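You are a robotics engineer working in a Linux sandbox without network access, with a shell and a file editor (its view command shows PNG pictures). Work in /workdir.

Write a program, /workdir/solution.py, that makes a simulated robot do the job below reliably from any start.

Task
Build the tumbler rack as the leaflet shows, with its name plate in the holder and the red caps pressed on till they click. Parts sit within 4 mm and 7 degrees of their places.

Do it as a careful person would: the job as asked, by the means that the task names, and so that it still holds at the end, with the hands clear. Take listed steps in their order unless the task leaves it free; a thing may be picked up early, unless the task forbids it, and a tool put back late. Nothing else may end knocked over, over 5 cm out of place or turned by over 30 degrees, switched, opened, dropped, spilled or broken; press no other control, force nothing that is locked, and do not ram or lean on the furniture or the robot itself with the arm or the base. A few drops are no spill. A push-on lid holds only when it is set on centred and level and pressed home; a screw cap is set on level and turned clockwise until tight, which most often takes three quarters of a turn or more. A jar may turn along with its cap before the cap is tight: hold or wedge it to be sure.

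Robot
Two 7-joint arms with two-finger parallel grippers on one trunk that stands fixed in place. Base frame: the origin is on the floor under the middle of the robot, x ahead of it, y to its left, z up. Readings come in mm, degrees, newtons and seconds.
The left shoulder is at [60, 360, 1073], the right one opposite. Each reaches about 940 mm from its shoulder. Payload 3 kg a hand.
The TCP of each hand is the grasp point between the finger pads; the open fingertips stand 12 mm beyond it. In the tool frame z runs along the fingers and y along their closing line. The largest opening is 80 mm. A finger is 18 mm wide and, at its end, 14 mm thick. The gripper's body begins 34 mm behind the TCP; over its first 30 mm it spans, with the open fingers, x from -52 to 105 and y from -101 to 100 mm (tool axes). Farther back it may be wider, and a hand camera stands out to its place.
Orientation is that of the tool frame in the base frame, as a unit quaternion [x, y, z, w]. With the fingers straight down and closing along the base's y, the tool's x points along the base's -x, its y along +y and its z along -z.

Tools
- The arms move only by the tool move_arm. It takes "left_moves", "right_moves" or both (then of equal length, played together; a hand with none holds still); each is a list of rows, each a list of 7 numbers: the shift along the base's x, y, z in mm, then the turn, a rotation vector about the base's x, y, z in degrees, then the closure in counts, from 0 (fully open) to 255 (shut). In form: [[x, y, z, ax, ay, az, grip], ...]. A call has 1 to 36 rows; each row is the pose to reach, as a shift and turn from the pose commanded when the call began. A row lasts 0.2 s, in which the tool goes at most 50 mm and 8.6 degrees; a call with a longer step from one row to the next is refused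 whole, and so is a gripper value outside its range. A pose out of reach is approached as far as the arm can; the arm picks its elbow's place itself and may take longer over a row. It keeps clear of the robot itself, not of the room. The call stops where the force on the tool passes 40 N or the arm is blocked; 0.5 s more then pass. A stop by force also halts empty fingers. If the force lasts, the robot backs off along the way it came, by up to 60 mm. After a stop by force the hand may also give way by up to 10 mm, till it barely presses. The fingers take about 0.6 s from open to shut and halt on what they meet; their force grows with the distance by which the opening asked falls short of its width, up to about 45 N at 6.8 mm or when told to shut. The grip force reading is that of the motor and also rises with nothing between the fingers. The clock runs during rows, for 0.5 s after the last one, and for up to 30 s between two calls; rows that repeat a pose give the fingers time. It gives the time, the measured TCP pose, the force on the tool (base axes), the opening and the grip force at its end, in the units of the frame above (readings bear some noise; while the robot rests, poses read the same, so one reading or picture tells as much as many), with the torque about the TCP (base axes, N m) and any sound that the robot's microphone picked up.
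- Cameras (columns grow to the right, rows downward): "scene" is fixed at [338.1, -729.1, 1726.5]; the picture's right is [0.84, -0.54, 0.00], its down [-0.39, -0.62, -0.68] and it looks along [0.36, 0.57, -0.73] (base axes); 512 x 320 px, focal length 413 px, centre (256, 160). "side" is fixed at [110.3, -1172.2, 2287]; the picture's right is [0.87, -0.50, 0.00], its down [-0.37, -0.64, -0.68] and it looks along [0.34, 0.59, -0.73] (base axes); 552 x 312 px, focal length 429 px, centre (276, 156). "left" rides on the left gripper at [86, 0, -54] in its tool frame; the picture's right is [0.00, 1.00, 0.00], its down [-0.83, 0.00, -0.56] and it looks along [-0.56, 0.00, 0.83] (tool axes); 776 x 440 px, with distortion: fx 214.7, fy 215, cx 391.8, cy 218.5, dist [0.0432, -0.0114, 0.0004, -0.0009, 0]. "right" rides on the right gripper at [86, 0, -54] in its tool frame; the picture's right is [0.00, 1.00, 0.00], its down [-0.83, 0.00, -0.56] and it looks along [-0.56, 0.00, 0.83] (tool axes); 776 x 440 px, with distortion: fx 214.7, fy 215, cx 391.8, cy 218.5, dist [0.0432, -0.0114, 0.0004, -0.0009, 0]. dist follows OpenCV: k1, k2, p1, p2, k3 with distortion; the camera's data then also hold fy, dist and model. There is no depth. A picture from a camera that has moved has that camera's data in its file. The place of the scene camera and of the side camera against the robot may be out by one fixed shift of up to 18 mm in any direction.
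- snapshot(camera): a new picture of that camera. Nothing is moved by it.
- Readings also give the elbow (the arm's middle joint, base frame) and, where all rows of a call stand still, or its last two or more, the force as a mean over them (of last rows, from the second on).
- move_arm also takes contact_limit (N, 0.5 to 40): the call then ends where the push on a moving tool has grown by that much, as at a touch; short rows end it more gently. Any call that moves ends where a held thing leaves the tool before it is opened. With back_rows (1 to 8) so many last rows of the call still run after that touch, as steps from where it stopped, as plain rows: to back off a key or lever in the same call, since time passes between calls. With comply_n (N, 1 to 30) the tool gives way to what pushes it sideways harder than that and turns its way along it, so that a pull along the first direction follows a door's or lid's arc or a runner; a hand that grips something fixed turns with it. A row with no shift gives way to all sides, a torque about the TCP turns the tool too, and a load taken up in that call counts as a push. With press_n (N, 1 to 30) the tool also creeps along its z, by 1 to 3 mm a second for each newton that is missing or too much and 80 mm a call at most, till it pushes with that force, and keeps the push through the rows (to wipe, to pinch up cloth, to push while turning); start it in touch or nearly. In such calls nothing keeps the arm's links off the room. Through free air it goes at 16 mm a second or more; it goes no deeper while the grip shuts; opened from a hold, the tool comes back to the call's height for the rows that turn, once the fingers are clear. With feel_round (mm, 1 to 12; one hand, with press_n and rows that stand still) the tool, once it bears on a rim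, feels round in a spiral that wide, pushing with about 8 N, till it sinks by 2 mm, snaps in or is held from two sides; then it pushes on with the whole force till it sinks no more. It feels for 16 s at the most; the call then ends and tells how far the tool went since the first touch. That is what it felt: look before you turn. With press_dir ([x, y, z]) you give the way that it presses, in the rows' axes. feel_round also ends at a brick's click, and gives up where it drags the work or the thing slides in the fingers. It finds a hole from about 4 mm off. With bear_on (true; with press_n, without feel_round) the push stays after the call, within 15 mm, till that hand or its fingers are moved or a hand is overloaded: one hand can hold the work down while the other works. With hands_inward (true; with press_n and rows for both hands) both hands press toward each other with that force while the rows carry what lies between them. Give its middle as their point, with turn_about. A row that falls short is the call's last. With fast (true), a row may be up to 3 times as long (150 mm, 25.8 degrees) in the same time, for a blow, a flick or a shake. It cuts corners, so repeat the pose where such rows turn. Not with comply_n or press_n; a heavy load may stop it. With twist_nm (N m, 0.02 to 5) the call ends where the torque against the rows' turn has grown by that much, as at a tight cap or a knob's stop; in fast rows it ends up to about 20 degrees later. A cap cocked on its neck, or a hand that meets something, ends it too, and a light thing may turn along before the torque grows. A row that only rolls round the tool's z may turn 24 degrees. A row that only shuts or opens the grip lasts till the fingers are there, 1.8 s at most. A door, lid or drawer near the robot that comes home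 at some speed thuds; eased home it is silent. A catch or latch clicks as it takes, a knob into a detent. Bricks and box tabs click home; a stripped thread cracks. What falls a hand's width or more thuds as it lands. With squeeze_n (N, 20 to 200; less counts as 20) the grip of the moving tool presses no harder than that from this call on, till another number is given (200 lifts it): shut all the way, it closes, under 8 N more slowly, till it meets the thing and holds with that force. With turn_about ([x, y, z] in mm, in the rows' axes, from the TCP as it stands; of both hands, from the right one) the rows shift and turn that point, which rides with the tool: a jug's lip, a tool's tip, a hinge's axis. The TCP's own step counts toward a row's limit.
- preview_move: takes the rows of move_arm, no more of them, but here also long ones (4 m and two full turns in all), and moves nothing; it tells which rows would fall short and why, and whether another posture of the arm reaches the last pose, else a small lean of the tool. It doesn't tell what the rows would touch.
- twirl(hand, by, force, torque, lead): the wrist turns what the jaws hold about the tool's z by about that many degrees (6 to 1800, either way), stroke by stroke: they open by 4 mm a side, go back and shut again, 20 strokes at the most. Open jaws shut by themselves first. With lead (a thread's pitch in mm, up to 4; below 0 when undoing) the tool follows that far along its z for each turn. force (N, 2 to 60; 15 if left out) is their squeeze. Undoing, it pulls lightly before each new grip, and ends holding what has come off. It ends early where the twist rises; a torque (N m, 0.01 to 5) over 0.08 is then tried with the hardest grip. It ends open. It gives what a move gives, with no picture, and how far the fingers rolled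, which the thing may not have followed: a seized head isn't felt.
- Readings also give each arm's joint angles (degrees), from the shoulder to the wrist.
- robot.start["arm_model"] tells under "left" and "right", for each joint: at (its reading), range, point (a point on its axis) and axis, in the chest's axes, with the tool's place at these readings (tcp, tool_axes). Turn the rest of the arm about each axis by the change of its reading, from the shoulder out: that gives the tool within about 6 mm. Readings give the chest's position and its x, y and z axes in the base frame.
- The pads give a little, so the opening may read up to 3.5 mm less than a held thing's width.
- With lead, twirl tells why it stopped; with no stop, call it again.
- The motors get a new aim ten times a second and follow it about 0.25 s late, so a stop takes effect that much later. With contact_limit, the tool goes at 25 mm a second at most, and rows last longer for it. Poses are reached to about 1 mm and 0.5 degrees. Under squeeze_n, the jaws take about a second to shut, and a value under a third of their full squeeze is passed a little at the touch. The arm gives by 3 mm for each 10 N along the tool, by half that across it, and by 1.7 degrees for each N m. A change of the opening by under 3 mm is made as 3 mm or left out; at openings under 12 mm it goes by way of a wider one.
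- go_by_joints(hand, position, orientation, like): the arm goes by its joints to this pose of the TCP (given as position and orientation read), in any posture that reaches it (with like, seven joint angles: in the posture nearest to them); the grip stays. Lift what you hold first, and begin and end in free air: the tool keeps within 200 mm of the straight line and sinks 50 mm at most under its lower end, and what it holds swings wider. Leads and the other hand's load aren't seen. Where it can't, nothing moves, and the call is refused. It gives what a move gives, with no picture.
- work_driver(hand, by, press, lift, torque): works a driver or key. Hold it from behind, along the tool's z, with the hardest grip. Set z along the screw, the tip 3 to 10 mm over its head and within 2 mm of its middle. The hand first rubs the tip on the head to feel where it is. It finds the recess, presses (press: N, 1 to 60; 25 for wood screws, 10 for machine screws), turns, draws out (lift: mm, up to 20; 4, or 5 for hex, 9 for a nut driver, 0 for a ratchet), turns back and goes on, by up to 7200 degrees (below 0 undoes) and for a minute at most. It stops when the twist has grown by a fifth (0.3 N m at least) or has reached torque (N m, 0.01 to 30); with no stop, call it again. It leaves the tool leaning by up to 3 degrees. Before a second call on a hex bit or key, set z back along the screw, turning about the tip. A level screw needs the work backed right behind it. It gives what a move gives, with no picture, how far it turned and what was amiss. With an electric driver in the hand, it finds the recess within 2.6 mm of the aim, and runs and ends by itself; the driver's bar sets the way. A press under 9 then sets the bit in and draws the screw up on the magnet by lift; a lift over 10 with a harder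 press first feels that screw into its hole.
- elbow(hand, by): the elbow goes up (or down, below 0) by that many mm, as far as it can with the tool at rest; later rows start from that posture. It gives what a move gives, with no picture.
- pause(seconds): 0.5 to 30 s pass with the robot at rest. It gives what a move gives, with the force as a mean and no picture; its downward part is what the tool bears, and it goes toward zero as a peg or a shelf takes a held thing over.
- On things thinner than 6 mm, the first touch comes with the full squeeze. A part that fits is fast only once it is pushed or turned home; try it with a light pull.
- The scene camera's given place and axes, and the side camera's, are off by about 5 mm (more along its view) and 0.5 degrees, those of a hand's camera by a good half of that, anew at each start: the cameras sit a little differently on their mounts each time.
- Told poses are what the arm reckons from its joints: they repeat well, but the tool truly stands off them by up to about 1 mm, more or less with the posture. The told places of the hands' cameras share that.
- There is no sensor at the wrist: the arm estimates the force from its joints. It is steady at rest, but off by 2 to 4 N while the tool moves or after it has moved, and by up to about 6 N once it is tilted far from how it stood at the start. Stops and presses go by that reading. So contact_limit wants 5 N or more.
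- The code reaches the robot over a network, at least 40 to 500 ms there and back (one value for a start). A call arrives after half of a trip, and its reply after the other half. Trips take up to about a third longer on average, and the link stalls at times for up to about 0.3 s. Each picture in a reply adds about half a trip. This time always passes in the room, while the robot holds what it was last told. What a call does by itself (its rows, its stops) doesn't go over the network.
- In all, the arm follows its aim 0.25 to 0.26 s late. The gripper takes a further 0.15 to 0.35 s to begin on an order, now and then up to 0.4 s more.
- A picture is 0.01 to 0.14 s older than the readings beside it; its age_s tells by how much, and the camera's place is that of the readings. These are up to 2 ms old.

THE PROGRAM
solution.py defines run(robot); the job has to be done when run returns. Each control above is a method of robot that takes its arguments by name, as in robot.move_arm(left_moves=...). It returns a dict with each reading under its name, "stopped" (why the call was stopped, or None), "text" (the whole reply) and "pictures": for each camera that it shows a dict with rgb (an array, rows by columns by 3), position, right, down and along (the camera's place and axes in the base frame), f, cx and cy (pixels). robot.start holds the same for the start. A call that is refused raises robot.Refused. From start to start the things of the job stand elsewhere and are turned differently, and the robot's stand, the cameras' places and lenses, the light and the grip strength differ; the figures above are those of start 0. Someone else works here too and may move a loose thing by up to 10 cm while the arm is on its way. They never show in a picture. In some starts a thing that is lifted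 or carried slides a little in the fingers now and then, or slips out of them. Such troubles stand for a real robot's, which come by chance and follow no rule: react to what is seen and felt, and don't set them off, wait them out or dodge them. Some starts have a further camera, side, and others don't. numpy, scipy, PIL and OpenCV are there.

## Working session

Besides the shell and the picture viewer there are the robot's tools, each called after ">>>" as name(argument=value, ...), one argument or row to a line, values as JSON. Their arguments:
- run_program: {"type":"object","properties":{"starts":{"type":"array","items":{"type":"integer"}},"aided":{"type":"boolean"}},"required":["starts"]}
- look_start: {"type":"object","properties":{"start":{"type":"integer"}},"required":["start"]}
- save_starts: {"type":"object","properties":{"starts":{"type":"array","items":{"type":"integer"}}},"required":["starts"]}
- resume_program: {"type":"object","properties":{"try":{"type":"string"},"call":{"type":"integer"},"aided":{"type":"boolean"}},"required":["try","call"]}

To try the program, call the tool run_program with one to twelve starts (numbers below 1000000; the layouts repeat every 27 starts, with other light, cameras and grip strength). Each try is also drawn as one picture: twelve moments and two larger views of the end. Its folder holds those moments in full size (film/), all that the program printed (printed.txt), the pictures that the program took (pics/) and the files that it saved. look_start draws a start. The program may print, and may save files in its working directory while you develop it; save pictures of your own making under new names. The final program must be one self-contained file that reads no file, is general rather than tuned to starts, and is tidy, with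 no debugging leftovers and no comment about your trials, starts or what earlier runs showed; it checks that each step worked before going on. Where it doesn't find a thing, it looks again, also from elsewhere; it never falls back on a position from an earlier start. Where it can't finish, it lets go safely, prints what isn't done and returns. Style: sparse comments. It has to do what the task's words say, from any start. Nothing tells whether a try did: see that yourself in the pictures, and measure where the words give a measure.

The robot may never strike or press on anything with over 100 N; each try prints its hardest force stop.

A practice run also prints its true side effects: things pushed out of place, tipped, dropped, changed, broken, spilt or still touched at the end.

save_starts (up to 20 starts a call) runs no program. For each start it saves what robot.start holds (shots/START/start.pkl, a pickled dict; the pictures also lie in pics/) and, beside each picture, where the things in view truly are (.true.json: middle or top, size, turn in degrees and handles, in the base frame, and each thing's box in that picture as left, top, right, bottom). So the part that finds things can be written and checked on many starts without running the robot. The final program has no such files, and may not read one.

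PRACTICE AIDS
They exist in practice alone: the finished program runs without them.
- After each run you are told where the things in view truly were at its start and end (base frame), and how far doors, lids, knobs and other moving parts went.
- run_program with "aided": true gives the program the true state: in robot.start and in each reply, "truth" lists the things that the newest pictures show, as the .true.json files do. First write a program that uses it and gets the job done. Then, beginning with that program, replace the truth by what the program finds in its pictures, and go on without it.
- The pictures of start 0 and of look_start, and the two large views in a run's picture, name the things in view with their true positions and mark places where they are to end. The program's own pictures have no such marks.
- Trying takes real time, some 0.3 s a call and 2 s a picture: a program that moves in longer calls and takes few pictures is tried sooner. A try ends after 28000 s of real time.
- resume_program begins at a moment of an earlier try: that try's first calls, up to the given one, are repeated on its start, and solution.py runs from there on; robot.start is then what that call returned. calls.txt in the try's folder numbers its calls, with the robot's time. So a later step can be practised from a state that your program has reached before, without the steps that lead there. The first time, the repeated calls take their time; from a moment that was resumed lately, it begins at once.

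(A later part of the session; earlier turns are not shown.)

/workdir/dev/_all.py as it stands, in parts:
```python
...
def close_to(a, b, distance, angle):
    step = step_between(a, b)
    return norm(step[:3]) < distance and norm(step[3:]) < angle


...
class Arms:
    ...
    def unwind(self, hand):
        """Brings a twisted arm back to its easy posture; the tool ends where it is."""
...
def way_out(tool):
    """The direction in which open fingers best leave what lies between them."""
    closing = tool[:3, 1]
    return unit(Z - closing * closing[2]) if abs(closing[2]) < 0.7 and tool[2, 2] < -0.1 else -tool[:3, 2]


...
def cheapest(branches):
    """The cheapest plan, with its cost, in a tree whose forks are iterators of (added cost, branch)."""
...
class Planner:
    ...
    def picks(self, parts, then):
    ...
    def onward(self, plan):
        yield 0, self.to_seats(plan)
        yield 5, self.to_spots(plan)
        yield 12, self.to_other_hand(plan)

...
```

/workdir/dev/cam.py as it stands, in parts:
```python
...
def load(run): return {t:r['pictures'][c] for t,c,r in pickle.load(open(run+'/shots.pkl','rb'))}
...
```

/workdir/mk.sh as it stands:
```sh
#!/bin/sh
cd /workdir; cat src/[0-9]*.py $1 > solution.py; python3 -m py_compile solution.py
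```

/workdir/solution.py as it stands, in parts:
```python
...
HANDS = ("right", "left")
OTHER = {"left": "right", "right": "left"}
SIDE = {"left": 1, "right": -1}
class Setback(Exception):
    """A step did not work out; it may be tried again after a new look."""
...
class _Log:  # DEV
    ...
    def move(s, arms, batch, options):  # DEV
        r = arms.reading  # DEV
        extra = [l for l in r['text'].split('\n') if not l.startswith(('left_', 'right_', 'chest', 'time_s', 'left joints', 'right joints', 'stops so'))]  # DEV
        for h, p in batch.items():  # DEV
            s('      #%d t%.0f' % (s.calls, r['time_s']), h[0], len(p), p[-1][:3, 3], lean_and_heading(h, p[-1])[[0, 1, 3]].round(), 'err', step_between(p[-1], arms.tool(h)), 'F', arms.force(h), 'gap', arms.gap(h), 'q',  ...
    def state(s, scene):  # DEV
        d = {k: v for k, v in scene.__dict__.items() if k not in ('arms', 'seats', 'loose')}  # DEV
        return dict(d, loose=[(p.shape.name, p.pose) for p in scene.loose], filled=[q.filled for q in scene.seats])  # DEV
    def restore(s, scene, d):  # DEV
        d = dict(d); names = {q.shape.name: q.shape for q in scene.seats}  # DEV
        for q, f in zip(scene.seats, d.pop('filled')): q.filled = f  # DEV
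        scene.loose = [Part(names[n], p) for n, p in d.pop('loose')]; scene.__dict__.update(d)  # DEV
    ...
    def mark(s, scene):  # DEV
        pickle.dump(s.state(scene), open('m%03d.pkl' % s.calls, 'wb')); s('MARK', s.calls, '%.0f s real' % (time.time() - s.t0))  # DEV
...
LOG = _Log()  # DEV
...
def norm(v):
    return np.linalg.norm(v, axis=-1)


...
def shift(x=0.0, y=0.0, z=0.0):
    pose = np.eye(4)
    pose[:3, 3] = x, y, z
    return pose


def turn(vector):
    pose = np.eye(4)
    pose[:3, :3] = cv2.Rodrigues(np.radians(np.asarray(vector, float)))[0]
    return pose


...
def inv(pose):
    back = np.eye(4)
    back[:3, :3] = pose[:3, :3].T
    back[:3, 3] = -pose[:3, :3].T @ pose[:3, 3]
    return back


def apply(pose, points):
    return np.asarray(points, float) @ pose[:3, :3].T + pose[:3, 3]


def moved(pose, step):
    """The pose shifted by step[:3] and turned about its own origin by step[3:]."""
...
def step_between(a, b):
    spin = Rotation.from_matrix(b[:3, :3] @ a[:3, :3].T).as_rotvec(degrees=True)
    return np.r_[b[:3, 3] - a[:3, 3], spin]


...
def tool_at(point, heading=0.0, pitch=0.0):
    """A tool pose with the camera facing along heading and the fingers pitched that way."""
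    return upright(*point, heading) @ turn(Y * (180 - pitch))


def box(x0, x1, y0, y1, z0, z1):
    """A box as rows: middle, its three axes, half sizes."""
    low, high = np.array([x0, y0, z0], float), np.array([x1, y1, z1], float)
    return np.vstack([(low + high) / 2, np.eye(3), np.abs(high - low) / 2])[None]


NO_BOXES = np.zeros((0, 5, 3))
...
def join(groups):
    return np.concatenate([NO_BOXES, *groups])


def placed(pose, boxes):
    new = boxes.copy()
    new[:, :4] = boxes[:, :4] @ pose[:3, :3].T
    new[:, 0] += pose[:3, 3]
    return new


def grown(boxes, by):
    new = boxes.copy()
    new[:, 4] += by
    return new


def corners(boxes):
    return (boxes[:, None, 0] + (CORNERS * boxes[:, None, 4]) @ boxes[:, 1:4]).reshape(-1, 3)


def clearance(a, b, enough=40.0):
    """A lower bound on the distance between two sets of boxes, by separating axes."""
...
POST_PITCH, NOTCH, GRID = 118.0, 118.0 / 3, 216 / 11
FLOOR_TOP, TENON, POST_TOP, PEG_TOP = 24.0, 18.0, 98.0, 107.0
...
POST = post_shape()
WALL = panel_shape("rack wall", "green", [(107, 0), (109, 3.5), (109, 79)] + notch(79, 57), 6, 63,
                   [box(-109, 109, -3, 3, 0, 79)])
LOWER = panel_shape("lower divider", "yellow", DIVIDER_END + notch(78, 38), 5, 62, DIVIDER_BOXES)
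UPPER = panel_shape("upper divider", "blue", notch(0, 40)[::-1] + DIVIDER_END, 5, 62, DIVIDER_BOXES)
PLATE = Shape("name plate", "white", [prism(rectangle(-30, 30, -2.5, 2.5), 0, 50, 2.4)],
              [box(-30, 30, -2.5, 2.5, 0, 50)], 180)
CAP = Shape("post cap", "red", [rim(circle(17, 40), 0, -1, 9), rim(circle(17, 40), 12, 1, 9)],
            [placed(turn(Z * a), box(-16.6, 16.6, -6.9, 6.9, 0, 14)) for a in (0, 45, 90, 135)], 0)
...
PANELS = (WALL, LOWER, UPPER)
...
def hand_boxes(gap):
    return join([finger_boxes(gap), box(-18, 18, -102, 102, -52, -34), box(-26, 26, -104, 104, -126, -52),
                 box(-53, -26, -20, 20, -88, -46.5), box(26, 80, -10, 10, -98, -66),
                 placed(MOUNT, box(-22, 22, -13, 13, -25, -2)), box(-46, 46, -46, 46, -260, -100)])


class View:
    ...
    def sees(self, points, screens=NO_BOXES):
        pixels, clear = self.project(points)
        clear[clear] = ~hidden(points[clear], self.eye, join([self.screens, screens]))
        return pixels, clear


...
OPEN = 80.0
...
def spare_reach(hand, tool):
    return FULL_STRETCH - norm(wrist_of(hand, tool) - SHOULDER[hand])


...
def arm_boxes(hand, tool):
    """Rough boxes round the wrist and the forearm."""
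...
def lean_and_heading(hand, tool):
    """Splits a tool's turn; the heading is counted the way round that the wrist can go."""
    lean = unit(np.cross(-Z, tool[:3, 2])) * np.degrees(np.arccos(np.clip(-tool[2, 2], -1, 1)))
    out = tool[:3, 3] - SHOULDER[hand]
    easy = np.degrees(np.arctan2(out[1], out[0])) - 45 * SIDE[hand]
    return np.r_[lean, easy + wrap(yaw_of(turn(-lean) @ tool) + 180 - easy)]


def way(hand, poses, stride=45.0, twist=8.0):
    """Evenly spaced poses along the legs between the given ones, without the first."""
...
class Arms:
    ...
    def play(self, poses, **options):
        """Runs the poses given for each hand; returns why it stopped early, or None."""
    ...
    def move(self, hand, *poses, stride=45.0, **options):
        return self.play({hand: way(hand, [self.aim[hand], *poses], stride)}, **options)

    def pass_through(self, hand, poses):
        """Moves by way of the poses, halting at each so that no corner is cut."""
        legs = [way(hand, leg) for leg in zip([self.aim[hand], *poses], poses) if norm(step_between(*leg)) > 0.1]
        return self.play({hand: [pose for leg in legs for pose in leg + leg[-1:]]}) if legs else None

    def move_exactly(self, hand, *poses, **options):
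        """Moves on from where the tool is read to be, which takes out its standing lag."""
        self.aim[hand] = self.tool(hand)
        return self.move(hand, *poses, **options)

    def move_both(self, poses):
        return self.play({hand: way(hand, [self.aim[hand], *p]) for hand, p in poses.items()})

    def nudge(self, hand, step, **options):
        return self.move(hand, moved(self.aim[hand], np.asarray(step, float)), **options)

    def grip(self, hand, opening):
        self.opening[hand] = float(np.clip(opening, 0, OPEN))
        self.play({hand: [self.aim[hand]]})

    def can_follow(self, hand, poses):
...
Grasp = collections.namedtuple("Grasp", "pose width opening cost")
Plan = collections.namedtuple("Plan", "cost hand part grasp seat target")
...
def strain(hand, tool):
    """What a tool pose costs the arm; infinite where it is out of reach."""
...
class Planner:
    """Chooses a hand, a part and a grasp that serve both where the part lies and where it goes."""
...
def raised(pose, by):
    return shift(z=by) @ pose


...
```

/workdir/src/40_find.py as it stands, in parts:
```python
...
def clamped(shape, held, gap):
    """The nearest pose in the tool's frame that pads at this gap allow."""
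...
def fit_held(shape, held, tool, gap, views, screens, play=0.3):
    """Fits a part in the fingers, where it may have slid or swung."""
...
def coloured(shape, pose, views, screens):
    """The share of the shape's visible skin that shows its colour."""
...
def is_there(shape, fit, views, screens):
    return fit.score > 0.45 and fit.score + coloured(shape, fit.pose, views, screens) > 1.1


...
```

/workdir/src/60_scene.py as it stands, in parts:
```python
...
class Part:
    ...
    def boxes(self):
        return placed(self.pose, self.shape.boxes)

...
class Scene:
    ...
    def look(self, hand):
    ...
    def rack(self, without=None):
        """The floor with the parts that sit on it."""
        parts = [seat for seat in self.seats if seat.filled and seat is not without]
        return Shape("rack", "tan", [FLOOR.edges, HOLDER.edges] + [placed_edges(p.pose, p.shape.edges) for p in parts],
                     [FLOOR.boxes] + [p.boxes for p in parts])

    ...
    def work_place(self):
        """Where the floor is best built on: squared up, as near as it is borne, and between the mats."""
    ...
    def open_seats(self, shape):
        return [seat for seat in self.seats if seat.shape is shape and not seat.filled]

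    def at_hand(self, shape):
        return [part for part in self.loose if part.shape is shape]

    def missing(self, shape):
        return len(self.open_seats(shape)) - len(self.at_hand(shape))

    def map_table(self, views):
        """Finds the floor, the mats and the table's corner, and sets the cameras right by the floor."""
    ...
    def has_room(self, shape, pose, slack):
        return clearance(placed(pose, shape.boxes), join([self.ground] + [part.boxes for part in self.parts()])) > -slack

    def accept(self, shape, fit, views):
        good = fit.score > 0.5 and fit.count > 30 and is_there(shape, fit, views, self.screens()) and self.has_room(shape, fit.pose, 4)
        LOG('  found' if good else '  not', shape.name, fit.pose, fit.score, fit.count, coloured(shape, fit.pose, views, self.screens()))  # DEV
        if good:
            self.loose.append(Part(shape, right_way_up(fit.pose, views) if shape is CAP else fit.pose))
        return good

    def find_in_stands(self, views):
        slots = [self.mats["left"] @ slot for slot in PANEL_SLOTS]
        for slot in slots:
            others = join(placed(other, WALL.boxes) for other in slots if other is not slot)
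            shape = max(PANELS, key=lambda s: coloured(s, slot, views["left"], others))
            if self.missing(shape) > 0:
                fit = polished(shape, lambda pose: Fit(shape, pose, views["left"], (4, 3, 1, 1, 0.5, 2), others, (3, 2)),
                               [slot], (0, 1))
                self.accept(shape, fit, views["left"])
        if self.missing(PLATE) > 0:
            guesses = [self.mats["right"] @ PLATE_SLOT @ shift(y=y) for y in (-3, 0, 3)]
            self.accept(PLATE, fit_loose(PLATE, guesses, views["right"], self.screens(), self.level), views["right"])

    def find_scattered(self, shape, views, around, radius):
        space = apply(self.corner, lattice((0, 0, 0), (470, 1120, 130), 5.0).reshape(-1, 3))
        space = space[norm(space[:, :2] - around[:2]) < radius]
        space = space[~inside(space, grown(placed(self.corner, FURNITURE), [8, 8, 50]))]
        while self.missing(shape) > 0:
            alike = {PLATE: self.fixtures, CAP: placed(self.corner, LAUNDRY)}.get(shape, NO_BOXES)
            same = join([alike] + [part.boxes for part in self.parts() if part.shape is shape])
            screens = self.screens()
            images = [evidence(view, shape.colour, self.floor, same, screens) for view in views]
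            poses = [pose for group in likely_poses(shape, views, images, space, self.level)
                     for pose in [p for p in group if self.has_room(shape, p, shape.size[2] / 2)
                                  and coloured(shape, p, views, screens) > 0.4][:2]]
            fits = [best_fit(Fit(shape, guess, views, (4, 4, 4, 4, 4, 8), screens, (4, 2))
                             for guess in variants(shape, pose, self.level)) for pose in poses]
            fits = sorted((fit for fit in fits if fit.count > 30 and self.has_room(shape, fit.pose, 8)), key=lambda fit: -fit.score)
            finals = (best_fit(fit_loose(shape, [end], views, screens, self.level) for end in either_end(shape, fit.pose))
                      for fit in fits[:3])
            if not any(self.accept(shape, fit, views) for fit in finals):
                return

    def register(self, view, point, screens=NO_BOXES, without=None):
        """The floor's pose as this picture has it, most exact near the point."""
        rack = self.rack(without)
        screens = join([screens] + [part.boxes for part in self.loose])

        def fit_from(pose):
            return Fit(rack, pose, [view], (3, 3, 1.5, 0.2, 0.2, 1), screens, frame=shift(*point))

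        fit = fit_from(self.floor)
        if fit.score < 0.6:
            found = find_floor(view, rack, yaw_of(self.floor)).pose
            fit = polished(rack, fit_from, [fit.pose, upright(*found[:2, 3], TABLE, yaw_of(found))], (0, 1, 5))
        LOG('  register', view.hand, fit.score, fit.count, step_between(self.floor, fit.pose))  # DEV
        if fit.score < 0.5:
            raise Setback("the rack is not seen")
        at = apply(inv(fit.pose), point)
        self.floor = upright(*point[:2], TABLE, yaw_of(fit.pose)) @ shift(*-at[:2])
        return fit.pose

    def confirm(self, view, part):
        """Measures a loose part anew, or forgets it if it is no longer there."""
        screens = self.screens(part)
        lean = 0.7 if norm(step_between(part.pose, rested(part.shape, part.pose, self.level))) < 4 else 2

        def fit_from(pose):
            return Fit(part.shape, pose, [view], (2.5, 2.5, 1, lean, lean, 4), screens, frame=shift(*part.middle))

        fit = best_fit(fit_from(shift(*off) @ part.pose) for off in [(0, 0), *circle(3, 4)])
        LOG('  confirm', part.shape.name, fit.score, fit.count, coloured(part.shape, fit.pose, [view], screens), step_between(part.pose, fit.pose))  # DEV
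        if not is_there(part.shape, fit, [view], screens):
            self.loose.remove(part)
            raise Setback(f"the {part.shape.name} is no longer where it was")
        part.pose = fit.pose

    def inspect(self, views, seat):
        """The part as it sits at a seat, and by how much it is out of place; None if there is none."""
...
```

```bash
cd /workdir && python3 - <<'E'
p='/workdir/src/60_scene.py'; s=open(p).read()
s=s.replace('self.has_room(shape, p, shape.size[2] / 2)','self.has_room(shape, p, 10 + shape.size[2] / 2)')
s=s.replace('''    def accept(self, shape, fit, views):
        good = fit.score > 0.5 and''','''    def accept(self, shape, fit, views, least=0.5):
        good = fit.score > least and''')
s=s.replace('''    def find_in_stands(self, views):
        slots''','''    def find_in_stands(self, views):
        views = {hand: sorted(views, key=lambda view: norm(view.eye - mat[:3, 3]))[:3] for hand, mat in self.mats.items()}
        slots''')
s=s.replace('''            if self.missing(shape) > 0:
                fit = polished''','''            if self.missing(shape) > 0 and self.has_room(shape, slot, 1):
                fit = polished''')
s=s.replace('self.accept(shape, fit, views["left"])','self.accept(shape, fit, views["left"], 0.38)')
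s=s.replace('''    def register(self''','''    def forget_absent(self, views):
        for part in list(self.loose):
            screens = self.screens(part)
            seen = sum(view.sees(apply(part.pose, part.shape.skin), screens)[1].mean() for view in views)
            if seen > 0.5 and coloured(part.shape, part.pose, views, screens) < 0.45:
                LOG('  forget', part.shape.name, part.pose)  # DEV
                self.loose.remove(part)

    def register(self''')
s=s.replace('''    def confirm(self''','''    def align(self, view, point, screens=NO_BOXES):
        """Sets a picture's camera right by the rack."""
        seen = self.register(view, point, screens)
        view.camera = self.floor @ inv(seen) @ view.camera
        return view

    def confirm(self''')
open(p,'w').write(s)
p='/workdir/src/40_find.py'; s=open(p).read()
s=s.replace('return fit.score > 0.45 and fit.score + coloured','return fit.score > 0.38 and fit.score + coloured')
open(p,'w').write(s)
E
cat > src/80_build.py <<'E'
# ---------------------------------------------------------------- the job

PARK = {hand: tool_at((540, 430 * side, 1010)) for hand, side in SIDE.items()}
LOOKOUTS = ((620, 180, 20), (750, 240, 95), (770, 440, 20), (800, 280, -10), (610, 20, 0), (740, 90, 55), (620, 380, 30))
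STEPS = (PLATE, POST, WALL, LOWER, UPPER, CAP)
HOVER = 15.0
CAP_PRESS = 30.0


def lookout(hand, x, y, inward, z=985):
    return tool_at((x, y * SIDE[hand], z), -inward * SIDE[hand])


class Builder:
    def __init__(self, robot):
        self.arms = Arms(robot)
        self.scene = Scene(self.arms)
        self.held = {}  # the part in a hand, posed in the tool's frame
        self.shunned = {hand: [] for hand in HANDS}  # tool poses that did not work
        self.last_seen = np.zeros(3)

    # Getting about

    def body(self, hand):
        held = self.held.get(hand)
        gap = max(self.arms.gap(hand), self.arms.opening[hand])
        return join([hand_boxes(round(gap)), box(-9, 9, -gap / 2, gap / 2, -34, 12), held.boxes if held else NO_BOXES])

    def route(self, hand, goal):
        """The lowest clear way to a pose, and the room that hand and arm take along it."""
        start, body = self.arms.aim[hand], self.body(hand)
        obstacles = join([self.scene.ground, self.scene.screens()])
        for height in np.arange(min(start[2, 3], goal[2, 3], 1090), 1100, 10):
            up, over = (raised(pose, max(0, height - pose[2, 3])) for pose in (start, goal))
            crossing = [up] + way(hand, [up, over], 15, 6)
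            if close_to(start, goal, 15, 8) or clearance(join(placed(pose, body) for pose in crossing), obstacles, 20) > 16:
                break
        poses = way(hand, [start, up, over, goal])
        return [up, over, goal], join([placed(p, body) for p in poses] + [arm_boxes(hand, p) for p in poses])

    def park(self, hand):
        if not close_to(self.arms.aim[hand], PARK[hand], 15, 10):
            self.check(self.arms.pass_through(hand, self.route(hand, PARK[hand])[0]))
            self.arms.unwind(hand)

    def travel(self, hand, goal):
        poses, room = self.route(hand, goal)
        if clearance(room, self.arms.boxes(OTHER[hand])) < 25:
            self.park(OTHER[hand])
        self.check(self.arms.pass_through(hand, poses))
        if not close_to(self.arms.tool(hand), goal, 5, 3):
            self.shunned[hand].append(goal)
            raise Setback(f"the {hand} arm fell short")

    def check(self, stopped, expected=False):
        """Raises a setback if a held part is gone or if a move ended early where that is not expected."""
        for hand, held in list(self.held.items()):
            self.last_seen = apply(self.arms.tool(hand), held.middle)
            if self.arms.gap(hand) < 2 or "left the tool" in (stopped or ""):
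                del self.held[hand]
                raise Setback(f"the {held.shape.name} slipped out")
        if stopped and not expected:
            raise Setback("an arm was stopped")

    # Looking round

    def look_from(self, hand, pose):
        self.arms.opening[hand] = OPEN
        self.travel(hand, pose)
        return self.scene.look(hand)

    def watch(self, hand, point):
        """A picture by this hand of the point, taken along the other hand's closing line if it can be."""
        arms = self.arms
        other = OTHER[hand]
        closing = arms.tool(other)[:3, 1]
        busy = join([arms.boxes(other), placed(arms.tool(other), self.body(other))])
        things = self.scene.screens()
        choices = []
        for heading, distance, height in itertools.product(range(-135, 136, 15), (190, 230, 280), (50, 90, 140)):
            ahead = turn(Z * heading)[:3, 0]
            tool = tool_at(point - distance * ahead + height * Z, heading, 30)
            cost = (strain(hand, tool) - 5 * abs(ahead @ closing) + (distance + height) / 50
                    + norm(step_between(arms.aim[hand], tool)) / 300)
            choices.append((cost, tool))
        for cost, tool in sorted(choices, key=lambda choice: choice[0]):
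            room = join([placed(tool, hand_boxes(OPEN)), arm_boxes(hand, tool)])
            if cost < np.inf and min(clearance(room, busy), clearance(room, things)) > 35:
                poses, room = self.route(hand, tool)
                if clearance(room, busy) > 25 and arms.can_follow(hand, poses):
                    arms.opening[hand] = OPEN
                    self.check(arms.pass_through(hand, poses))
                    return [self.scene.look(hand)]
        return []

    def survey(self, attempt):
        scene, views = self.scene, []
        for x, y, inward in LOOKOUTS[:4]:
            poses = {hand: [lookout(hand, x - 20 * attempt, y, inward, 985 + 12 * attempt)] * 2 for hand in HANDS}
            self.check(self.arms.move_both(poses))
            views += [scene.look(hand) for hand in HANDS]
        scene.map_table(views)
        scene.find_in_stands(views)
        self.last_seen = scene.mats["right"][:3, 3]
        for shape in (POST, CAP):
            scene.find_scattered(shape, [view for view in views if view.hand == "right"], self.last_seen, 330)

    def seek(self, shape):
        """Looks from ever more places, and ever farther round, until all parts of this shape are found."""
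        scene, views = self.scene, []
        places = sorted(((hand, lookout(hand, *place)) for hand in HANDS for place in LOOKOUTS),
                        key=lambda place: norm(apply(place[1], -40 * X) - self.last_seen))
        for count, radius in ((3, 230), (5, 330), (8, 500), (14, 1200)):
            for hand, pose in sorted(places[len(views):count], key=lambda place: place[0]):
                views.append(self.look_from(hand, pose))
            with contextlib.suppress(Setback):
                scene.register(min(views, key=lambda view: norm(view.eye - scene.floor[:3, 3])), scene.floor[:3, 3])
            scene.forget_absent(views)
            scene.find_in_stands(views)
            scene.find_scattered(shape, views, self.last_seen, radius)
            if not scene.missing(shape):
                return

    # Handling the parts

    def draw_floor_near(self):
        """Slides the floor under the fingertips to where both arms reach all of it."""
        scene, arms = self.scene, self.arms
        for _ in range(4):
            goal = scene.work_place()
            off = step_between(scene.floor, goal)
            LOG('floor off', off)  # DEV
            if -10 < off[0] < 6 and abs(off[1]) < 12 and abs(off[5]) < 6:
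                return
            hand = "left" if scene.floor[1, 3] > -30 else "right"
            spot = inv(goal) @ tool_at(goal[:3, 3] + [-2 * GRID, 0, FLOOR_TOP + 12])
            arms.opening[hand] = 4 * GRID - 10
            self.travel(hand, raised(scene.floor @ spot, 110))
            scene.register(scene.look(hand), scene.floor[:3, 3])
            self.travel(hand, raised(scene.floor @ spot, 8))
            arms.move(hand, raised(scene.floor @ spot, -2), contact_limit=6)
            arms.move(hand, raised(goal @ spot, -2), stride=7, press_n=10)
            arms.move_exactly(hand, raised(arms.tool(hand), 110))
            scene.floor = goal
            scene.register(scene.look(hand), scene.floor[:3, 3])

    def reachable(self, hand, *poses):
        """Asks the robot whether the arm gets to each pose in turn; one that it does not get to is shunned."""
        path = []
        for pose in poses:
            path += [raised(pose, STAND_OFF), pose, raised(pose, STAND_OFF)]
            if not self.arms.can_follow(hand, path):
                self.shunned[hand] += [pose] * 3
                return False
        return True

    def choose(self, shape):
        """The best plan for the part in hand, or else for a loose one."""
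        for _ in range(12):
            planner = Planner(self.scene, shape, self.shunned)
            ways = planner.picks(self.scene.at_hand(shape), planner.onward)
            for hand, held in self.held.items():
                grasp = Grasp(inv(held.pose), round(self.arms.gap(hand)), OPEN, 0)
                ways = planner.onward(Plan(hand, Part(shape, self.arms.tool(hand) @ held.pose), grasp))
            cost, plan = cheapest(ways)
            if cost == np.inf:
                break
            pick, place = plan.part.pose @ plan.grasp.pose, plan.target @ plan.grasp.pose
            LOG('PLAN' if not self.held else ' plan', shape.name, plan.hand, cost, 'from', plan.part.pose, 'to', plan.target, 'seat' if plan.seat else 'HANDOVER' if plan.next_grasp else 'SPOT', 'grasp', plan.grasp.pose[:3, 3], plan.grasp[1:3], lean_and_heading(plan.hand, pick).round(), lean_and_heading(plan.hand, place).round(), spare_reach(plan.hand, pick), spare_reach(plan.hand, place))  # DEV
            self.park(OTHER[plan.hand])
            if self.reachable(plan.hand, *[pick] * (not self.held), place):
                return plan
        raise Setback(f"no way is found to bring a {shape.name} to its place")

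    def straddle(self, plan):
        """Tool poses that bring the fingers round a part; one that barely fits is first pushed by one finger."""
        tool = plan.part.pose @ plan.grasp.pose
        if plan.grasp.opening <= OPEN:
            return [tool]
        side = 1 if plan.grasp.pose[2, 1] * plan.grasp.pose[2, 2] < 0 else -1
        tip = shift(0, side * 52, 12)
        return [tool @ shift(y=side * out) @ tip @ turn(X * side * roll) @ inv(tip) for roll, out in ((5, 3), (5, -1.5), (0, -3))]

    def take(self, plan):
        scene, arms = self.scene, self.arms
        hand, part, grasp = plan[:3]
        out, self.last_seen = way_out(part.pose @ grasp.pose), part.middle
        arms.opening[hand] = min(grasp.opening, OPEN)
        self.travel(hand, moved(part.pose @ grasp.pose, out * STAND_OFF))
        scene.confirm(scene.look(hand), part)
        tool, *further = self.straddle(plan)
        self.shunned[hand].append(tool)
        above = min(max((corners(part.boxes) - tool[:3, 3]) @ out) + 22, STAND_OFF - 5)
        self.check(arms.move(hand, moved(tool, out * above), stride=15))
        stopped = arms.move_exactly(hand, moved(tool, out * (above - 3)), tool, contact_limit=8)
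        self.check(stopped, expected=close_to(tool, arms.tool(hand), 2.5, 2))
        if further:
            self.check(arms.pass_through(hand, further))
        self.seize(hand, part, grasp)
        self.shunned[hand].pop()
        scene.loose.remove(part)
        self.check(arms.nudge(hand, Z * 28, stride=10))

    def seize(self, hand, part, grasp):
        arms = self.arms
        arms.grip(hand, 0)
        if not max(0.65 * grasp.width - 1, grasp.width - 14) < arms.gap(hand) < grasp.width + 4:
            raise Setback(f"the fingers missed the {part.shape.name}")
        self.held[hand] = Part(part.shape, clamped(part.shape, inv(arms.tool(hand)) @ part.pose, arms.gap(hand)))

    def release(self, hand, direction=None):
        arms = self.arms
        self.held.pop(hand, None)
        arms.grip(hand, arms.gap(hand) + 13)
        direction = way_out(arms.tool(hand)) if direction is None else direction
        arms.move_exactly(hand, moved(arms.tool(hand), 65 * direction), stride=20)

    def measure_held(self, hand, views, play=0.3):
        held, tool = self.held[hand], self.arms.tool(hand)
        fit = fit_held(held.shape, held.pose, tool, self.arms.gap(hand), views, self.scene.screens(), play)
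        LOG('  held', fit.score, np.array(fit.scores) * 100, fit.count, step_between(held.pose @ shift(*held.shape.middle), inv(tool) @ fit.pose @ shift(*held.shape.middle)), fit.doubt, fit.state[6:])  # DEV
        if fit.score > 0.45:
            held.pose = inv(tool) @ fit.pose
        return fit

    def hand_over(self, plan):
        arms, scene = self.arms, self.scene
        giver, taker, grasp = plan.hand, OTHER[plan.hand], plan.next_grasp
        held, waiting = self.held[giver], plan.target @ grasp.pose @ shift(z=-STAND_OFF)
        self.travel(giver, plan.target @ plan.grasp.pose)
        path = [waiting @ shift(z=-60), waiting]
        if not arms.can_follow(taker, path + [plan.target @ grasp.pose]):
            self.shunned[taker] += [plan.target @ grasp.pose] * 3
            return
        arms.opening[taker] = min(grasp.width + 20, OPEN)
        self.check(arms.pass_through(taker, path))
        fit = self.measure_held(giver, [scene.look(giver), scene.look(taker)], play=1.2)
        if close_to(fit.pose @ grasp.pose, plan.target @ grasp.pose, 12, 8):
            part = Part(held.shape, moved(fit.pose, fit.state[9:]))
            self.check(arms.move_exactly(taker, part.pose @ grasp.pose @ shift(z=-35)))
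            self.check(arms.move_exactly(taker, part.pose @ grasp.pose, contact_limit=8))
            self.seize(taker, part, grasp)
            self.release(giver, -arms.tool(giver)[:3, 2])
            giver, taker = taker, giver
        self.check(arms.nudge(taker, -80 * arms.tool(taker)[:3, 2]))

    def sight(self, hand, point, watched):
        """Measures the held part against the rack, and returns the rack's pose as this hand has it."""
        scene, held, tool = self.scene, self.held[hand], self.arms.tool(hand)
        views = self.watch(OTHER[hand], apply(tool, held.middle)) if watched else []
        views.append(scene.look(hand))
        floors = [scene.register(view, point, grown(placed(tool, held.boxes), 3)) for view in views]
        for view, floor in zip(views, floors):
            view.camera = floors[-1] @ inv(floor) @ view.camera
        self.measure_held(hand, views)
        return floors[-1]

    def height_over(self, hand, target):
        return (self.arms.tool(hand) @ self.held[hand].pose)[2, 3] - target[2, 3]

    def lower(self, hand, target, depth):
        arms, goal = self.arms, target @ inv(self.held[hand].pose)
        self.check(arms.move_exactly(hand, raised(goal, depth + 9), raised(goal, depth + 5)))
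        self.check(arms.move_exactly(hand, raised(goal, depth + 2), raised(goal, -3), contact_limit=10), expected=True)
        LOG('  lowered', step_between(target, arms.tool(hand) @ self.held[hand].pose))  # DEV

    def press(self, hand, force):
        self.check(self.arms.play({hand: [self.arms.aim[hand]] * 8}, press_n=force, press_dir=[0, 0, -1]), expected=True)

    def insert(self, plan):
        scene, arms = self.scene, self.arms
        hand, seat = plan.hand, plan.seat
        held, place, planned = self.held[hand], inv(scene.floor) @ plan.target, plan.target @ plan.grasp.pose
        self.travel(hand, raised(planned, seat.depth + HOVER))
        target = self.sight(hand, plan.target[:3, 3] + Z * seat.depth, seat.tries or seat.shape.period == 180) @ place
        seat.tries += 1
        if not close_to(target @ inv(held.pose), planned, 10, 7):
            return
        arms.heard = ""
        self.lower(hand, target, seat.depth)
        if seat.shape is CAP and self.height_over(hand, target) < seat.depth - 2:
            self.press(hand, CAP_PRESS)
            LOG('  pressed', step_between(target, arms.tool(hand) @ held.pose), 'click' in arms.heard)  # DEV
        short = self.height_over(hand, target)
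        if short > 3:
            self.check(arms.move_exactly(hand, raised(arms.tool(hand), seat.depth + HOVER - short), stride=15))
            return
        self.release(hand)
        self.verify(hand, seat)

    def verify(self, hand, seat):
        scene, views = self.scene, []
        point, room = apply(scene.floor, seat.middle), placed(scene.floor, seat.boxes)
        for view in itertools.chain([scene.look(hand)], (v for _ in [0] for v in self.watch(OTHER[hand], point))):
            views.append(scene.align(view, point, room))
            part, off = scene.inspect(views, seat)
            if off < 3:
                seat.filled = True
                return
        scene.loose += [part] if part else []
        raise Setback(f"the {seat.shape.name} is not in its place")

    def set_down(self, plan):
        self.travel(plan.hand, raised(plan.target @ plan.grasp.pose, 25))
        self.measure_held(plan.hand, [self.scene.look(plan.hand)])
        self.lower(plan.hand, plan.target, 5)
        self.release(plan.hand)
        self.scene.loose.append(Part(plan.part.shape, plan.target))

    def back_off(self):
        """Frees the empty hands after a setback."""
        for hand in HANDS:
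            near = clearance(placed(self.arms.tool(hand), self.body(hand)), join([self.scene.ground, self.scene.screens()])) < 10
            if hand not in self.held and (near or self.arms.opening[hand] == 0):
                self.release(hand)

    def advance(self, shape):
        if not self.held and self.scene.missing(shape):
            self.seek(shape)
        plan = self.choose(shape)
        if not self.held:
            self.take(plan)
        elif plan.seat:
            self.insert(plan)
        elif plan.next_grasp:
            self.hand_over(plan)
        else:
            self.set_down(plan)

    def build(self):
        scene = self.scene
        if os.path.exists('/workdir/resume.pkl') and self.arms.reading['time_s'] > 1:  # DEV
            LOG.restore(scene, pickle.load(open('/workdir/resume.pkl', 'rb')))  # DEV
        if scene.floor is None:
            self.survey(0)
            LOG.mark(scene)  # DEV
        if not any(seat.filled for seat in scene.seats):
            self.draw_floor_near()
        for shape in STEPS:
            self.last_seen = scene.mats["left" if shape in PANELS else "right"][:3, 3]
            setbacks = 0
            for _ in range(40):
                if not scene.open_seats(shape):
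                    break
                if not self.held: LOG.mark(scene)  # DEV
                try:
                    self.advance(shape)
                except Setback as setback:
                    print(f"Setback: {setback}.")
                    LOG('SETBACK', setback)  # DEV
                    setbacks += 1
                    if setbacks > 3: return
                    self.back_off()


def run(robot):
    robot = LOG.start(robot)  # DEV
    builder = Builder(robot)
    builder.build()
    for hand in HANDS:
        builder.park(hand)
    undone = [seat.shape.name for seat in builder.scene.seats if not seat.filled]
    print("Not done: " + ", ".join(undone) if undone else "The rack is built.")
E
echo '
STEPS = (POST, CAP)' > dev/short.py; ./mk.sh dev/short.py; rm resume.pkl; python3 -m pyflakes solution.py 2>/dev/null | head
```

```text
(no output)
```

>>> run_program(
  starts=[0,19],
)

```text
start 0: the program crashed; ended at 77 s after 37 calls; force stops 0; side effects: gr post2 is still touched; picture: runs/015_start0/film.png
truly, at the start (base frame, mm): rack floor middle [771.0, 38.0, 752.0], turned -89.0 degrees; corner post middle [865.0, -192.0, 803.0], turned -90.0 degrees; corner post middle [939.0, -353.0, 793.0], turned 128.0 degrees; corner post middle [811.0, -307.0, 801.0], turned 106.0 degrees; corner post middle [874.0, -446.0, 791.0], turned 1.0 degrees; rack wall middle [791.0, 448.0, 788.0], turned -4.0 degrees; rack wall middle [789.0, 417.0, 788.0], turned -4.0 degrees; rack wall middle [787.0, 386.0, 788.0], turned -4.0 degrees; rack wall middle [785.0, 355.0, 788.0], turned -4.0 degrees; lower divider middle [783.0, 324.0, 787.0], turned -4.0 degrees; upper divider middle [780.0, 263.0, 787.0], turned -4.0 degrees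; lower divider middle [782.0, 294.0, 787.0], turned -4.0 degrees; upper divider middle [778.0, 232.0, 787.0], turned -4.0 degrees; name plate middle [685.0, -285.0, 773.0], turned -90.0 degrees; post cap middle [775.0, -192.0, 755.0], turned -90.0 degrees; post cap middle [775.0, -254.0, 755.0], turned -90.0 degrees
truly, at the end (base frame, mm): rack floor middle [696.0, 3.0, 752.0], turned -89.0 degrees; corner post middle [865.0, -192.0, 803.0], turned -90.0 degrees; corner post middle [939.0, -353.0, 793.0], turned 128.0 degrees; corner post middle [817.0, 125.0, 831.0], turned 92.0 degrees; corner post middle [874.0, -446.0, 791.0], turned 1.0 degrees; rack wall middle [791.0, 448.0, 788.0], turned -4.0 degrees; rack wall middle [789.0, 417.0, 788.0], turned -4.0 degrees; rack wall middle [787.0, 386.0, 788.0], turned -4.0 degrees; rack wall middle [785.0, 355.0, 788.0], turned -4.0 degrees; lower divider middle [783.0, 324.0, 787.0], turned -4.0 degrees; upper divider middle [780.0, 263.0, 787.0], turned -4.0 degrees; lower divider middle [782.0, 294.0, 787.0], turned -4.0 degrees; upper divider middle [778.0, 232.0, 787.0], turned -4.0 degrees; name plate middle [685.0, -285.0, 773.0], turned -90.0 degrees; post cap middle [775.0, -192.0, 755.0], turned -90.0 degrees; post cap middle [775.0, -254.0, 755.0], turned -90.0 degrees
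Traceback (most recent call last):
  File "solution.py", line 1726, in run
    builder.build()
    ~~~~~~~~~~~~~^^
  File "solution.py", line 1714, in build
    self.advance(shape)
    ~~~~~~~~~~~~^^^^^^^
  File "solution.py", line 1691, in advance
    self.insert(plan)
    ~~~~~~~~~~~^^^^^^
  File "solution.py", line 1642, in insert
    target = self.sight(hand, plan.target[:3, 3] + Z * seat.depth, seat.tries or seat.shape.period == 180) @ place
                                                                   ^^^^^^^^^^
AttributeError: 'Seat' object has no attribute 'tries'

start 19: the program ran to its end; ended at 109 s after 60 calls; force stops 1, the hardest at 40 N; side effects: gr post2 is still touched; picture: runs/015_start19/film.png
truly, at the start (base frame, mm): rack floor middle [776.0, 87.0, 752.0], turned -79.0 degrees; corner post middle [932.0, -281.0, 801.0], turned -13.0 degrees; corner post middle [849.0, -386.0, 793.0], turned 75.0 degrees; corner post middle [837.0, -204.0, 801.0], turned 173.0 degrees; corner post middle [876.0, -335.0, 803.0], turned -91.0 degrees; rack wall middle [769.0, 513.0, 788.0], turned -1.0 degrees; rack wall middle [768.0, 482.0, 788.0], turned -1.0 degrees; rack wall middle [768.0, 451.0, 788.0], turned -1.0 degrees; rack wall middle [768.0, 420.0, 788.0], turned -1.0 degrees; lower divider middle [767.0, 389.0, 787.0], turned -1.0 degrees; upper divider middle [767.0, 327.0, 787.0], turned -1.0 degrees; lower divider middle [767.0, 358.0, 787.0], turned -1.0 degrees; upper divider middle [767.0, 296.0, 787.0], turned -1.0 degrees; name plate middle [698.0, -238.0, 773.0], turned -91.0 degrees; post cap middle [929.0, -365.0, 755.0], turned -71.0 degrees; post cap middle [788.0, -209.0, 755.0], turned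 -91.0 degrees
truly, at the end (base frame, mm): rack floor middle [697.0, 48.0, 752.0], turned -84.0 degrees; corner post middle [932.0, -281.0, 801.0], turned -13.0 degrees; corner post middle [849.0, -386.0, 793.0], turned 75.0 degrees; corner post middle [550.0, 428.0, 965.0], turned -90.0 degrees; corner post middle [876.0, -335.0, 803.0], turned -91.0 degrees; rack wall middle [769.0, 513.0, 788.0], turned -1.0 degrees; rack wall middle [768.0, 482.0, 788.0], turned -1.0 degrees; rack wall middle [768.0, 451.0, 788.0], turned -1.0 degrees; rack wall middle [768.0, 420.0, 788.0], turned -1.0 degrees; lower divider middle [767.0, 389.0, 787.0], turned -1.0 degrees; upper divider middle [767.0, 327.0, 787.0], turned -1.0 degrees; lower divider middle [767.0, 358.0, 787.0], turned -1.0 degrees; upper divider middle [767.0, 296.0, 787.0], turned -1.0 degrees; name plate middle [698.0, -238.0, 773.0], turned -91.0 degrees; post cap middle [929.0, -365.0, 755.0], turned -71.0 degrees; post cap middle [788.0, -209.0, 755.0], turned -91.0 degrees
Setback: the left arm fell short.
Setback: the left arm fell short.
Setback: the left arm fell short.
Setback: an arm was stopped.
Not done: name plate, corner post, corner post, corner post, corner post, rack wall, rack wall, rack wall, rack wall, lower divider, lower divider, upper divider, upper divider, post cap, post cap, post cap, post cap
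```

```bash
cd /workdir; grep -v "view #" runs/015_start19/log.txt | cut -c1-330 | sed -n '1,200p' | grep -v found
```

```text
      #1 t2 r 6 [ 620. -180.  985.] [ 0. -0. 20.] err [-0.1 -0.1  0.1 -0.   0.1 -0.1] F [-0.3  0.  -0.7] gap 79.90 q [  9  12   9 116  -2  52   0]  
      #1 t2 l 6 [620. 180. 985.] [ -0.  -0. -20.] err [-0.2  0.2 -0.1 -0.3  0.2  0.1] F [ 0.6  0.8 -0.6] gap 79.90 q [  8  12  10 116  -2  52   0]  
      #4 t5 r 11 [ 750. -240.  985.] [ 0.  0. 95.] err [ 0.1  0.  -1.  -0.2 -0.   0.2] F [-1.3  0.3  0.1] gap 79.90 q [ -2  32  15  87  -9  62 -80]  
      #4 t5 l 11 [750. 240. 985.] [ -0.   0. -95.] err [ 0.  -0.3 -0.1 -0.1  0.2  0.1] F [0.4 1.6 1.1] gap 79.90 q [ -3  32  16  86 -10  63 -80]  
      #7 t8 r 11 [ 770. -440.  985.] [ 0. -0. 20.] err [-0.2  0.4 -0.1  0.2 -0.2 -0.1] F [-0.6 -0.7 -1.5] gap 79.90 q [ -6  34   0  82   0  63 -26]  
      #7 t8 l 11 [770. 440. 985.] [ -0.  -0. -20.] err [ 0.2  0.5 -0.4 -0.  -0.2 -0.1] F [ 1.2  1.9 -0.1] gap 79.90 q [ -7  34   1  82   0  63 -26]  
      #10 t10 r 5 [ 800. -280.  985.] [ -0.  -0. -10.] err [-0.3  0.4  0.   0.   0.1  0.1] F [ 0.2 -0.8  0.6] gap 79.90 q [ 8 41 -2 71  2 68 15]  
      #10 t10 l 5 [800. 280. 985.] [ 0. -0. 10.] err [-0.6 -0.4  0.2  0.5 -0.1 -0. ] F [0.4 1.  0.3] gap 79.90 q [ 7 41 -2 71  1 68 16]  
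holder [5.5 0.1 0.  0.8]
calib [ -3.6   2.2  -1.6   0.1   0.2  -0.1  -0.    1.6  -4.5   0.   -0.2  -0.  782.5  88.4 739.9  11. ] 1.01
mat [767.1 403.3 740. ] yaw -0.5 tilt 0.0 0.60
mat [ 787.2 -240.2  740. ] yaw -1.2 tilt 0.0 0.79
MARK 12 57 s real
floor off [-86.5 -47.5   0.    0.    0.  -11. ]
      #13 t44 l 7 [743.9  80.9 885.9] [ 0. -0. 11.] err [ 0.3  0.2 -0.4 -0.   0.1 -0.1] F [0.5 1.2 0.3] gap 67.90 q [22 46  1 77 -1 57 34]  
  register left 0.85 646 [-0.2 -0.1  0.7  0.   0.1  0. ]
      #15 t47 l 6 [743.7  80.8 784. ] [ 0. -0. 11.] err [-0.2 -0.3  0.3 -0.   0.1 -0.1] F [0.4 0.6 0.2] gap 67.90 q [22 56  1 76 -1 49 34]  
      #16 t48 l 1 [743.7  80.8 774. ] [ 0. -0. 11.] err [ 0.1 -0.1  3.2 -0.   0.1 -0.1] F [0.2 1.1 0.8] gap 67.90 q [22 57  1 75 -1 48 34] {'contact_limit': 6} stopped in row 1 (left hand): the force on the tool changed by as much as was asked; the commanded pose now lies on the row's line, as far along as the tool got
      #17 t52 l 14 [656.7  40.8 773.9] [-0. -0. -0.] err [ 3.1  0.2  3.1 -0.  -0.6  0.2] F [ 3.6  2.7 12. ] gap 67.90 q [26 46  3 95 -4 38 31] {'press_n': 10} 
      #18 t53 l 3 [659.8  41.  887. ] [ 0. -1.  0.] err [-3.3  0.4 -7.2 -0.   0.2  0. ] F [1.5 0.7 0.3] gap 67.90 q [25 35  4 98 -3 47 30]  
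  register left 0.84 641 [12.8  9.6  0.1  0.   0.1  5.8]
floor off [-12.8  -9.6   0.    0.    0.   -5.8]
      #20 t55 l 2 [669.8  46.5 886. ] [ 0. -0.  6.] err [ 0.5 -0.2  0.1 -0.1  0.2 -0.2] F [0.1 0.3 0.4] gap 67.90 q [25 36  3 94 -2 50 34]  
  register left 0.84 647 [ 0.2 -0.   0.2  0.   0.1 -0. ]
      #22 t58 l 6 [670.   46.4 784. ] [ 0. -0.  6.] err [-0.3 -0.6 -0.2 -0.1  0.2 -0.2] F [0.  1.1 0.9] gap 67.90 q [25 47  2 93 -2 40 34]  
      #23 t58 l 1 [670.   46.4 774. ] [ 0. -0.  6.] err [ 0.7 -0.7  3.2 -0.   0.  -0. ] F [-0.9 -0.2  6.1] gap 67.90 q [25 48  2 92 -2 40 34] {'contact_limit': 6} 
      #24 t60 l 3 [656.7  40.8 774. ] [-0. -0. -0.] err [ 3.6  1.4  3.  -0.  -0.3  0.3] F [ 6.4  1.8 12.8] gap 68.20 q [25 46  3 95 -4 38 30] {'press_n': 10} 
      #25 t61 l 3 [660.3  42.2 887. ] [ 0. -0.  0.] err [-4.  -0.4 -8.  -0.2  0.6 -0.2] F [ 0.8  1.5 -1.7] gap 67.90 q [25 35  4 97 -3 48 30]  
  register left 0.84 640 [ 8.   7.5 -0.5 -0.   0.2  5.6]
floor off [-8.  -7.5  0.   0.   0.  -5.6]
MARK 26 109 s real
PLAN corner post right 7.87 from [ 837.  -204.6  748.6] yaw -6.8 tilt 0.1 to [ 592.  -141.7  740. ] yaw 0.0 tilt 0.0 SPOT grasp [ 0.  0. 82.] (28, 50) [ -1. -10.   0.  -7.] [  0. -10.   0.  -0.] 45.89 260.13
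      #27 t67 l 11 [ 540.  430. 1010.] [ 0. -0.  0.] err [-0.1  0.   0.8  0.2  0.  -0. ] F [0.7 1.3 0.7] gap 67.90 q [  1  -6  -9 136  -2  51  -7]  
      #30 t69 r 4 [ 836.9 -204.5  885.6] [ -1. -10.  -7.] err [-0.3 -0.3  0.3  0.   0.1  0.3] F [-0.8  1.5 -1. ] gap 49.90 q [14 52 -3 69 -1 50 20]  
  confirm corner post 0.84 126 1.00 [ 0.4  0.  -0.2 -0.1 -0.1  0.1]
      #32 t70 r 1 [ 837.3 -204.3  877.4] [ -1. -10.  -7.] err [ 0.4 -0.   0.9  0.3  0.1  0.2] F [-1.7  1.4  1.4] gap 49.90 q [14 53 -3 69 -1 49 20]  
      #33 t73 r 2 [ 837.3 -204.3  830.4] [ -1. -10.  -7.] err [-0.6 -0.3 -0.3 -0.3 -0.1 -0.3] F [-1.5 -0.8  0.6] gap 49.90 q [14 57 -3 68 -2 45 21] {'contact_limit': 8} 
      #34 t75 r 1 [ 837.1 -204.4  830.3] [ -1. -10.  -7.] err [-0.6  0.1 -0.2 -0.2 -0.1 -0.2] F [-2.6 -1.   1. ] gap 27.80 q [14 57 -3 68 -2 45 21]  
      #35 t76 r 3 [ 836.9 -204.4  858.3] [ -1. -10.  -7.] err [-0.  -0.2 -0.9 -0.1 -0.  -0.1] F [ 0.   0.5 -0.7] gap 27.80 q [14 55 -3 69 -2 47 20]  
 plan corner post right 6.77 from [ 837.8 -205.3  775.7] yaw -6.9 tilt 0.4 to [ 592.  -141.7  740. ] yaw 0.0 tilt 0.0 SPOT grasp [-0.8 -0.  81.7] (28, 80.0) [ -2. -10.   0.  -7.] [ -0. -10.   0.  -0.] 47.71 261.11
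      #37 t79 r 11 [ 591.2 -141.7  846.7] [ -0. -10.  -0.] err [-0.4  0.5 -0.1 -0.3 -0.2 -0.3] F [-1.7  0.4 -0.4] gap 27.80 q [ 26  22  -4 129  -9  20  31]  
  held 0.81 [81.3] 105 [-0.1  0.4 -0.1 -0.1  0.1 -0.1] [0.5 0.3 0.4 0.2 0.3 0.5] [0.  0.1 0. ]
      #39 t81 r 2 [ 591.1 -142.1  831.6] [ -0. -10.  -0.] err [ 0.3 -0.2 -0.7  0.3  0.   0.4] F [-1.4 -0.8  0.5] gap 27.80 q [ 25  25  -3 128  -8  18  30]  
      #40 t82 r 2 [ 591.1 -142.1  818.6] [ -0. -10.  -0.] err [ 0.7  0.3  3.6  0.2  0.  -0.1] F [-2.8 -1.3  6. ] gap 27.80 q [ 26  26  -4 128  -8  17  31] {'contact_limit': 10} 
  lowered [ 0.7  0.6  0.6  0.2  0.  -0.1]
      #41 t84 r 1 [ 591.8 -141.8  822.2] [  0. -10.  -0.] err [ 0.   0.   0.   0.1 -0.   0. ] F [-2.5 -0.5  0.3] gap 40.80 q [ 26  26  -3 128  -8  17  31]  
      #42 t85 r 4 [ 591.8 -142.1  887.2] [  0. -10.  -0.] err [-0.6  0.3 -3.   0.   0.  -0. ] F [-1.  -0.6 -0.2] gap 40.80 q [ 25  18  -3 129  -7  24  29]  
MARK 42 148 s real
PLAN corner post left 1.35 from [ 592.  -141.7  740. ] yaw 0.0 tilt 0.0 to [809.8 177.3 746. ] yaw 5.6 tilt 0.0 seat grasp [ 0.  0. 82.] (28, 50) [ -0.   0.   0. -90.] [ -0.  -0.   0. -84.] 74.56 34.46
      #43 t88 r 9 [ 540. -430. 1010.] [ 0. -0.  0.] err [ 0.2  0.  -0.1 -0.1  0.2  0.2] F [-0.7 -0.6 -1.2] gap 40.80 q [  6  -6 -14 135  -2  51  -7]  
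      #46 t92 l 15 [ 592.  -141.7  877. ] [ -0.  -0. -90.] err [-0.2 -0.6  0.2 -0.1 -0.2  0.1] F [2.2 2.  0. ] gap 49.90 q [ 31  46  16  80 -14  55 -39]  
  confirm corner post 0.86 126 1.00 [ 0.6  1.3  0.2  0.1 -0.1 -0.2]
      #48 t93 l 1 [ 592.5 -140.6  869.2] [  0.  -0. -90.] err [ 0.   0.3  0.7  0.1 -0.  -0.2] F [1.  2.2 0.7] gap 49.90 q [ 31  47  16  80 -14  55 -40]  
      #49 t95 l 2 [ 592.5 -140.6  822.2] [  0.  -0. -90.] err [-0.1  0.  -0.4 -0.3 -0.1 -0.1] F [ 1.1  1.1 -0.1] gap 49.90 q [ 32  51  15  80 -15  51 -39] {'contact_limit': 8} 
      #50 t97 l 1 [ 592.5 -140.6  822.1] [  0.  -0. -90.] err [ 0.   0.1 -0.2 -0.2 -0.1 -0.1] F [ 1.1  1.  -0.1] gap 27.80 q [ 32  51  15  80 -15  51 -39]  
      #51 t98 l 3 [ 592.5 -140.6  850. ] [ -0.  -0. -90.] err [ 0.1 -0.6 -0.3 -0.1 -0.  -0. ] F [ 1.2  0.4 -0.4] gap 27.80 q [ 31  49  16  80 -15  53 -40]  
 plan corner post left 0.87 from [ 592.8 -141.1  768. ] yaw -0.3 tilt 0.2 to [809.8 177.3 746. ] yaw 5.6 tilt 0.0 seat grasp [ 0.   0.1 81.7] (28, 80.0) [ -0.  -0.   0. -90.] [ -0.  -0.   0. -84.] 76.57 34.84
      #53 t102 l 14 [809.8 177.4 860.7] [ -0.  -0. -84.] err [ 1.1  0.7  8.8 -0.  -0.1  0.1] F [-1.5  1.9 14. ] gap 27.10 q [  6  56  12  63 -10  62 -66]  
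SETBACK the left arm fell short
 plan corner post left 0.84 from [811.1 178.  787.8] yaw 5.7 tilt 0.1 to [809.8 177.3 746. ] yaw 5.6 tilt 0.0 seat grasp [ 0.   0.1 81.7] (27, 80.0) [ -0.  -0.   0. -84.] [ -0.  -0.   0. -84.] 35.57 34.84
      #55 t103 l 2 [809.8 177.4 860.7] [ -0.  -0. -84.] err [ 1.8  0.4  6.9 -0.1 -0.8  0.2] F [-0.8  2.7 23.5] gap 27.40 q [  6  56  12  63 -11  61 -66]  
SETBACK the left arm fell short
 plan corner post left 0.84 from [812.8 177.5 785.9] yaw 5.8 tilt 0.8 to [809.8 177.3 746. ] yaw 5.6 tilt 0.0 seat grasp [ 0.   0.1 81.7] (27, 80.0) [ -0.  -1.   0. -84.] [ -0.  -0.   0. -84.] 37.23 34.84
      #57 t104 l 2 [809.8 177.4 860.7] [ -0.  -0. -84.] err [ 2.5  0.6  6.3  0.2 -0.5 -0.1] F [ 0.1  5.  31.5] gap 27.40 q [  7  56  11  62 -11  62 -66]  
SETBACK the left arm fell short
 plan corner post left 0.84 from [813.  178.1 785.3] yaw 5.5 tilt 0.5 to [809.8 177.3 746. ] yaw 5.6 tilt 0.0 seat grasp [ 0.   0.1 81.7] (27, 80.0) [ -0.  -0.   0. -84.] [ -0.  -0.   0. -84.] 35.15 34.84
      #59 t106 l 2 [809.8 177.4 860.7] [ -0.  -0. -84.] err [ 0.9  0.5  1.   0.1  0.  -0. ] F [-0.2  1.2  4. ] gap 27.60 q [  7  57  12  63 -11  62 -66]  stopped in row 2 (left hand): the force on the tool passed its limit at 40 N (the readings are from after the stop); the commanded pose is now the measured one
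SETBACK an arm was stopped
      #60 t109 l 14 [ 540.  430. 1010.] [ 0. -0.  0.] err [-1.1 -0.5 -0.8 -0.   0.   0.2] F [2.2 0.8 1. ] gap 27.60 q [ -6  -6  -2 136   0  50  -8]  
```

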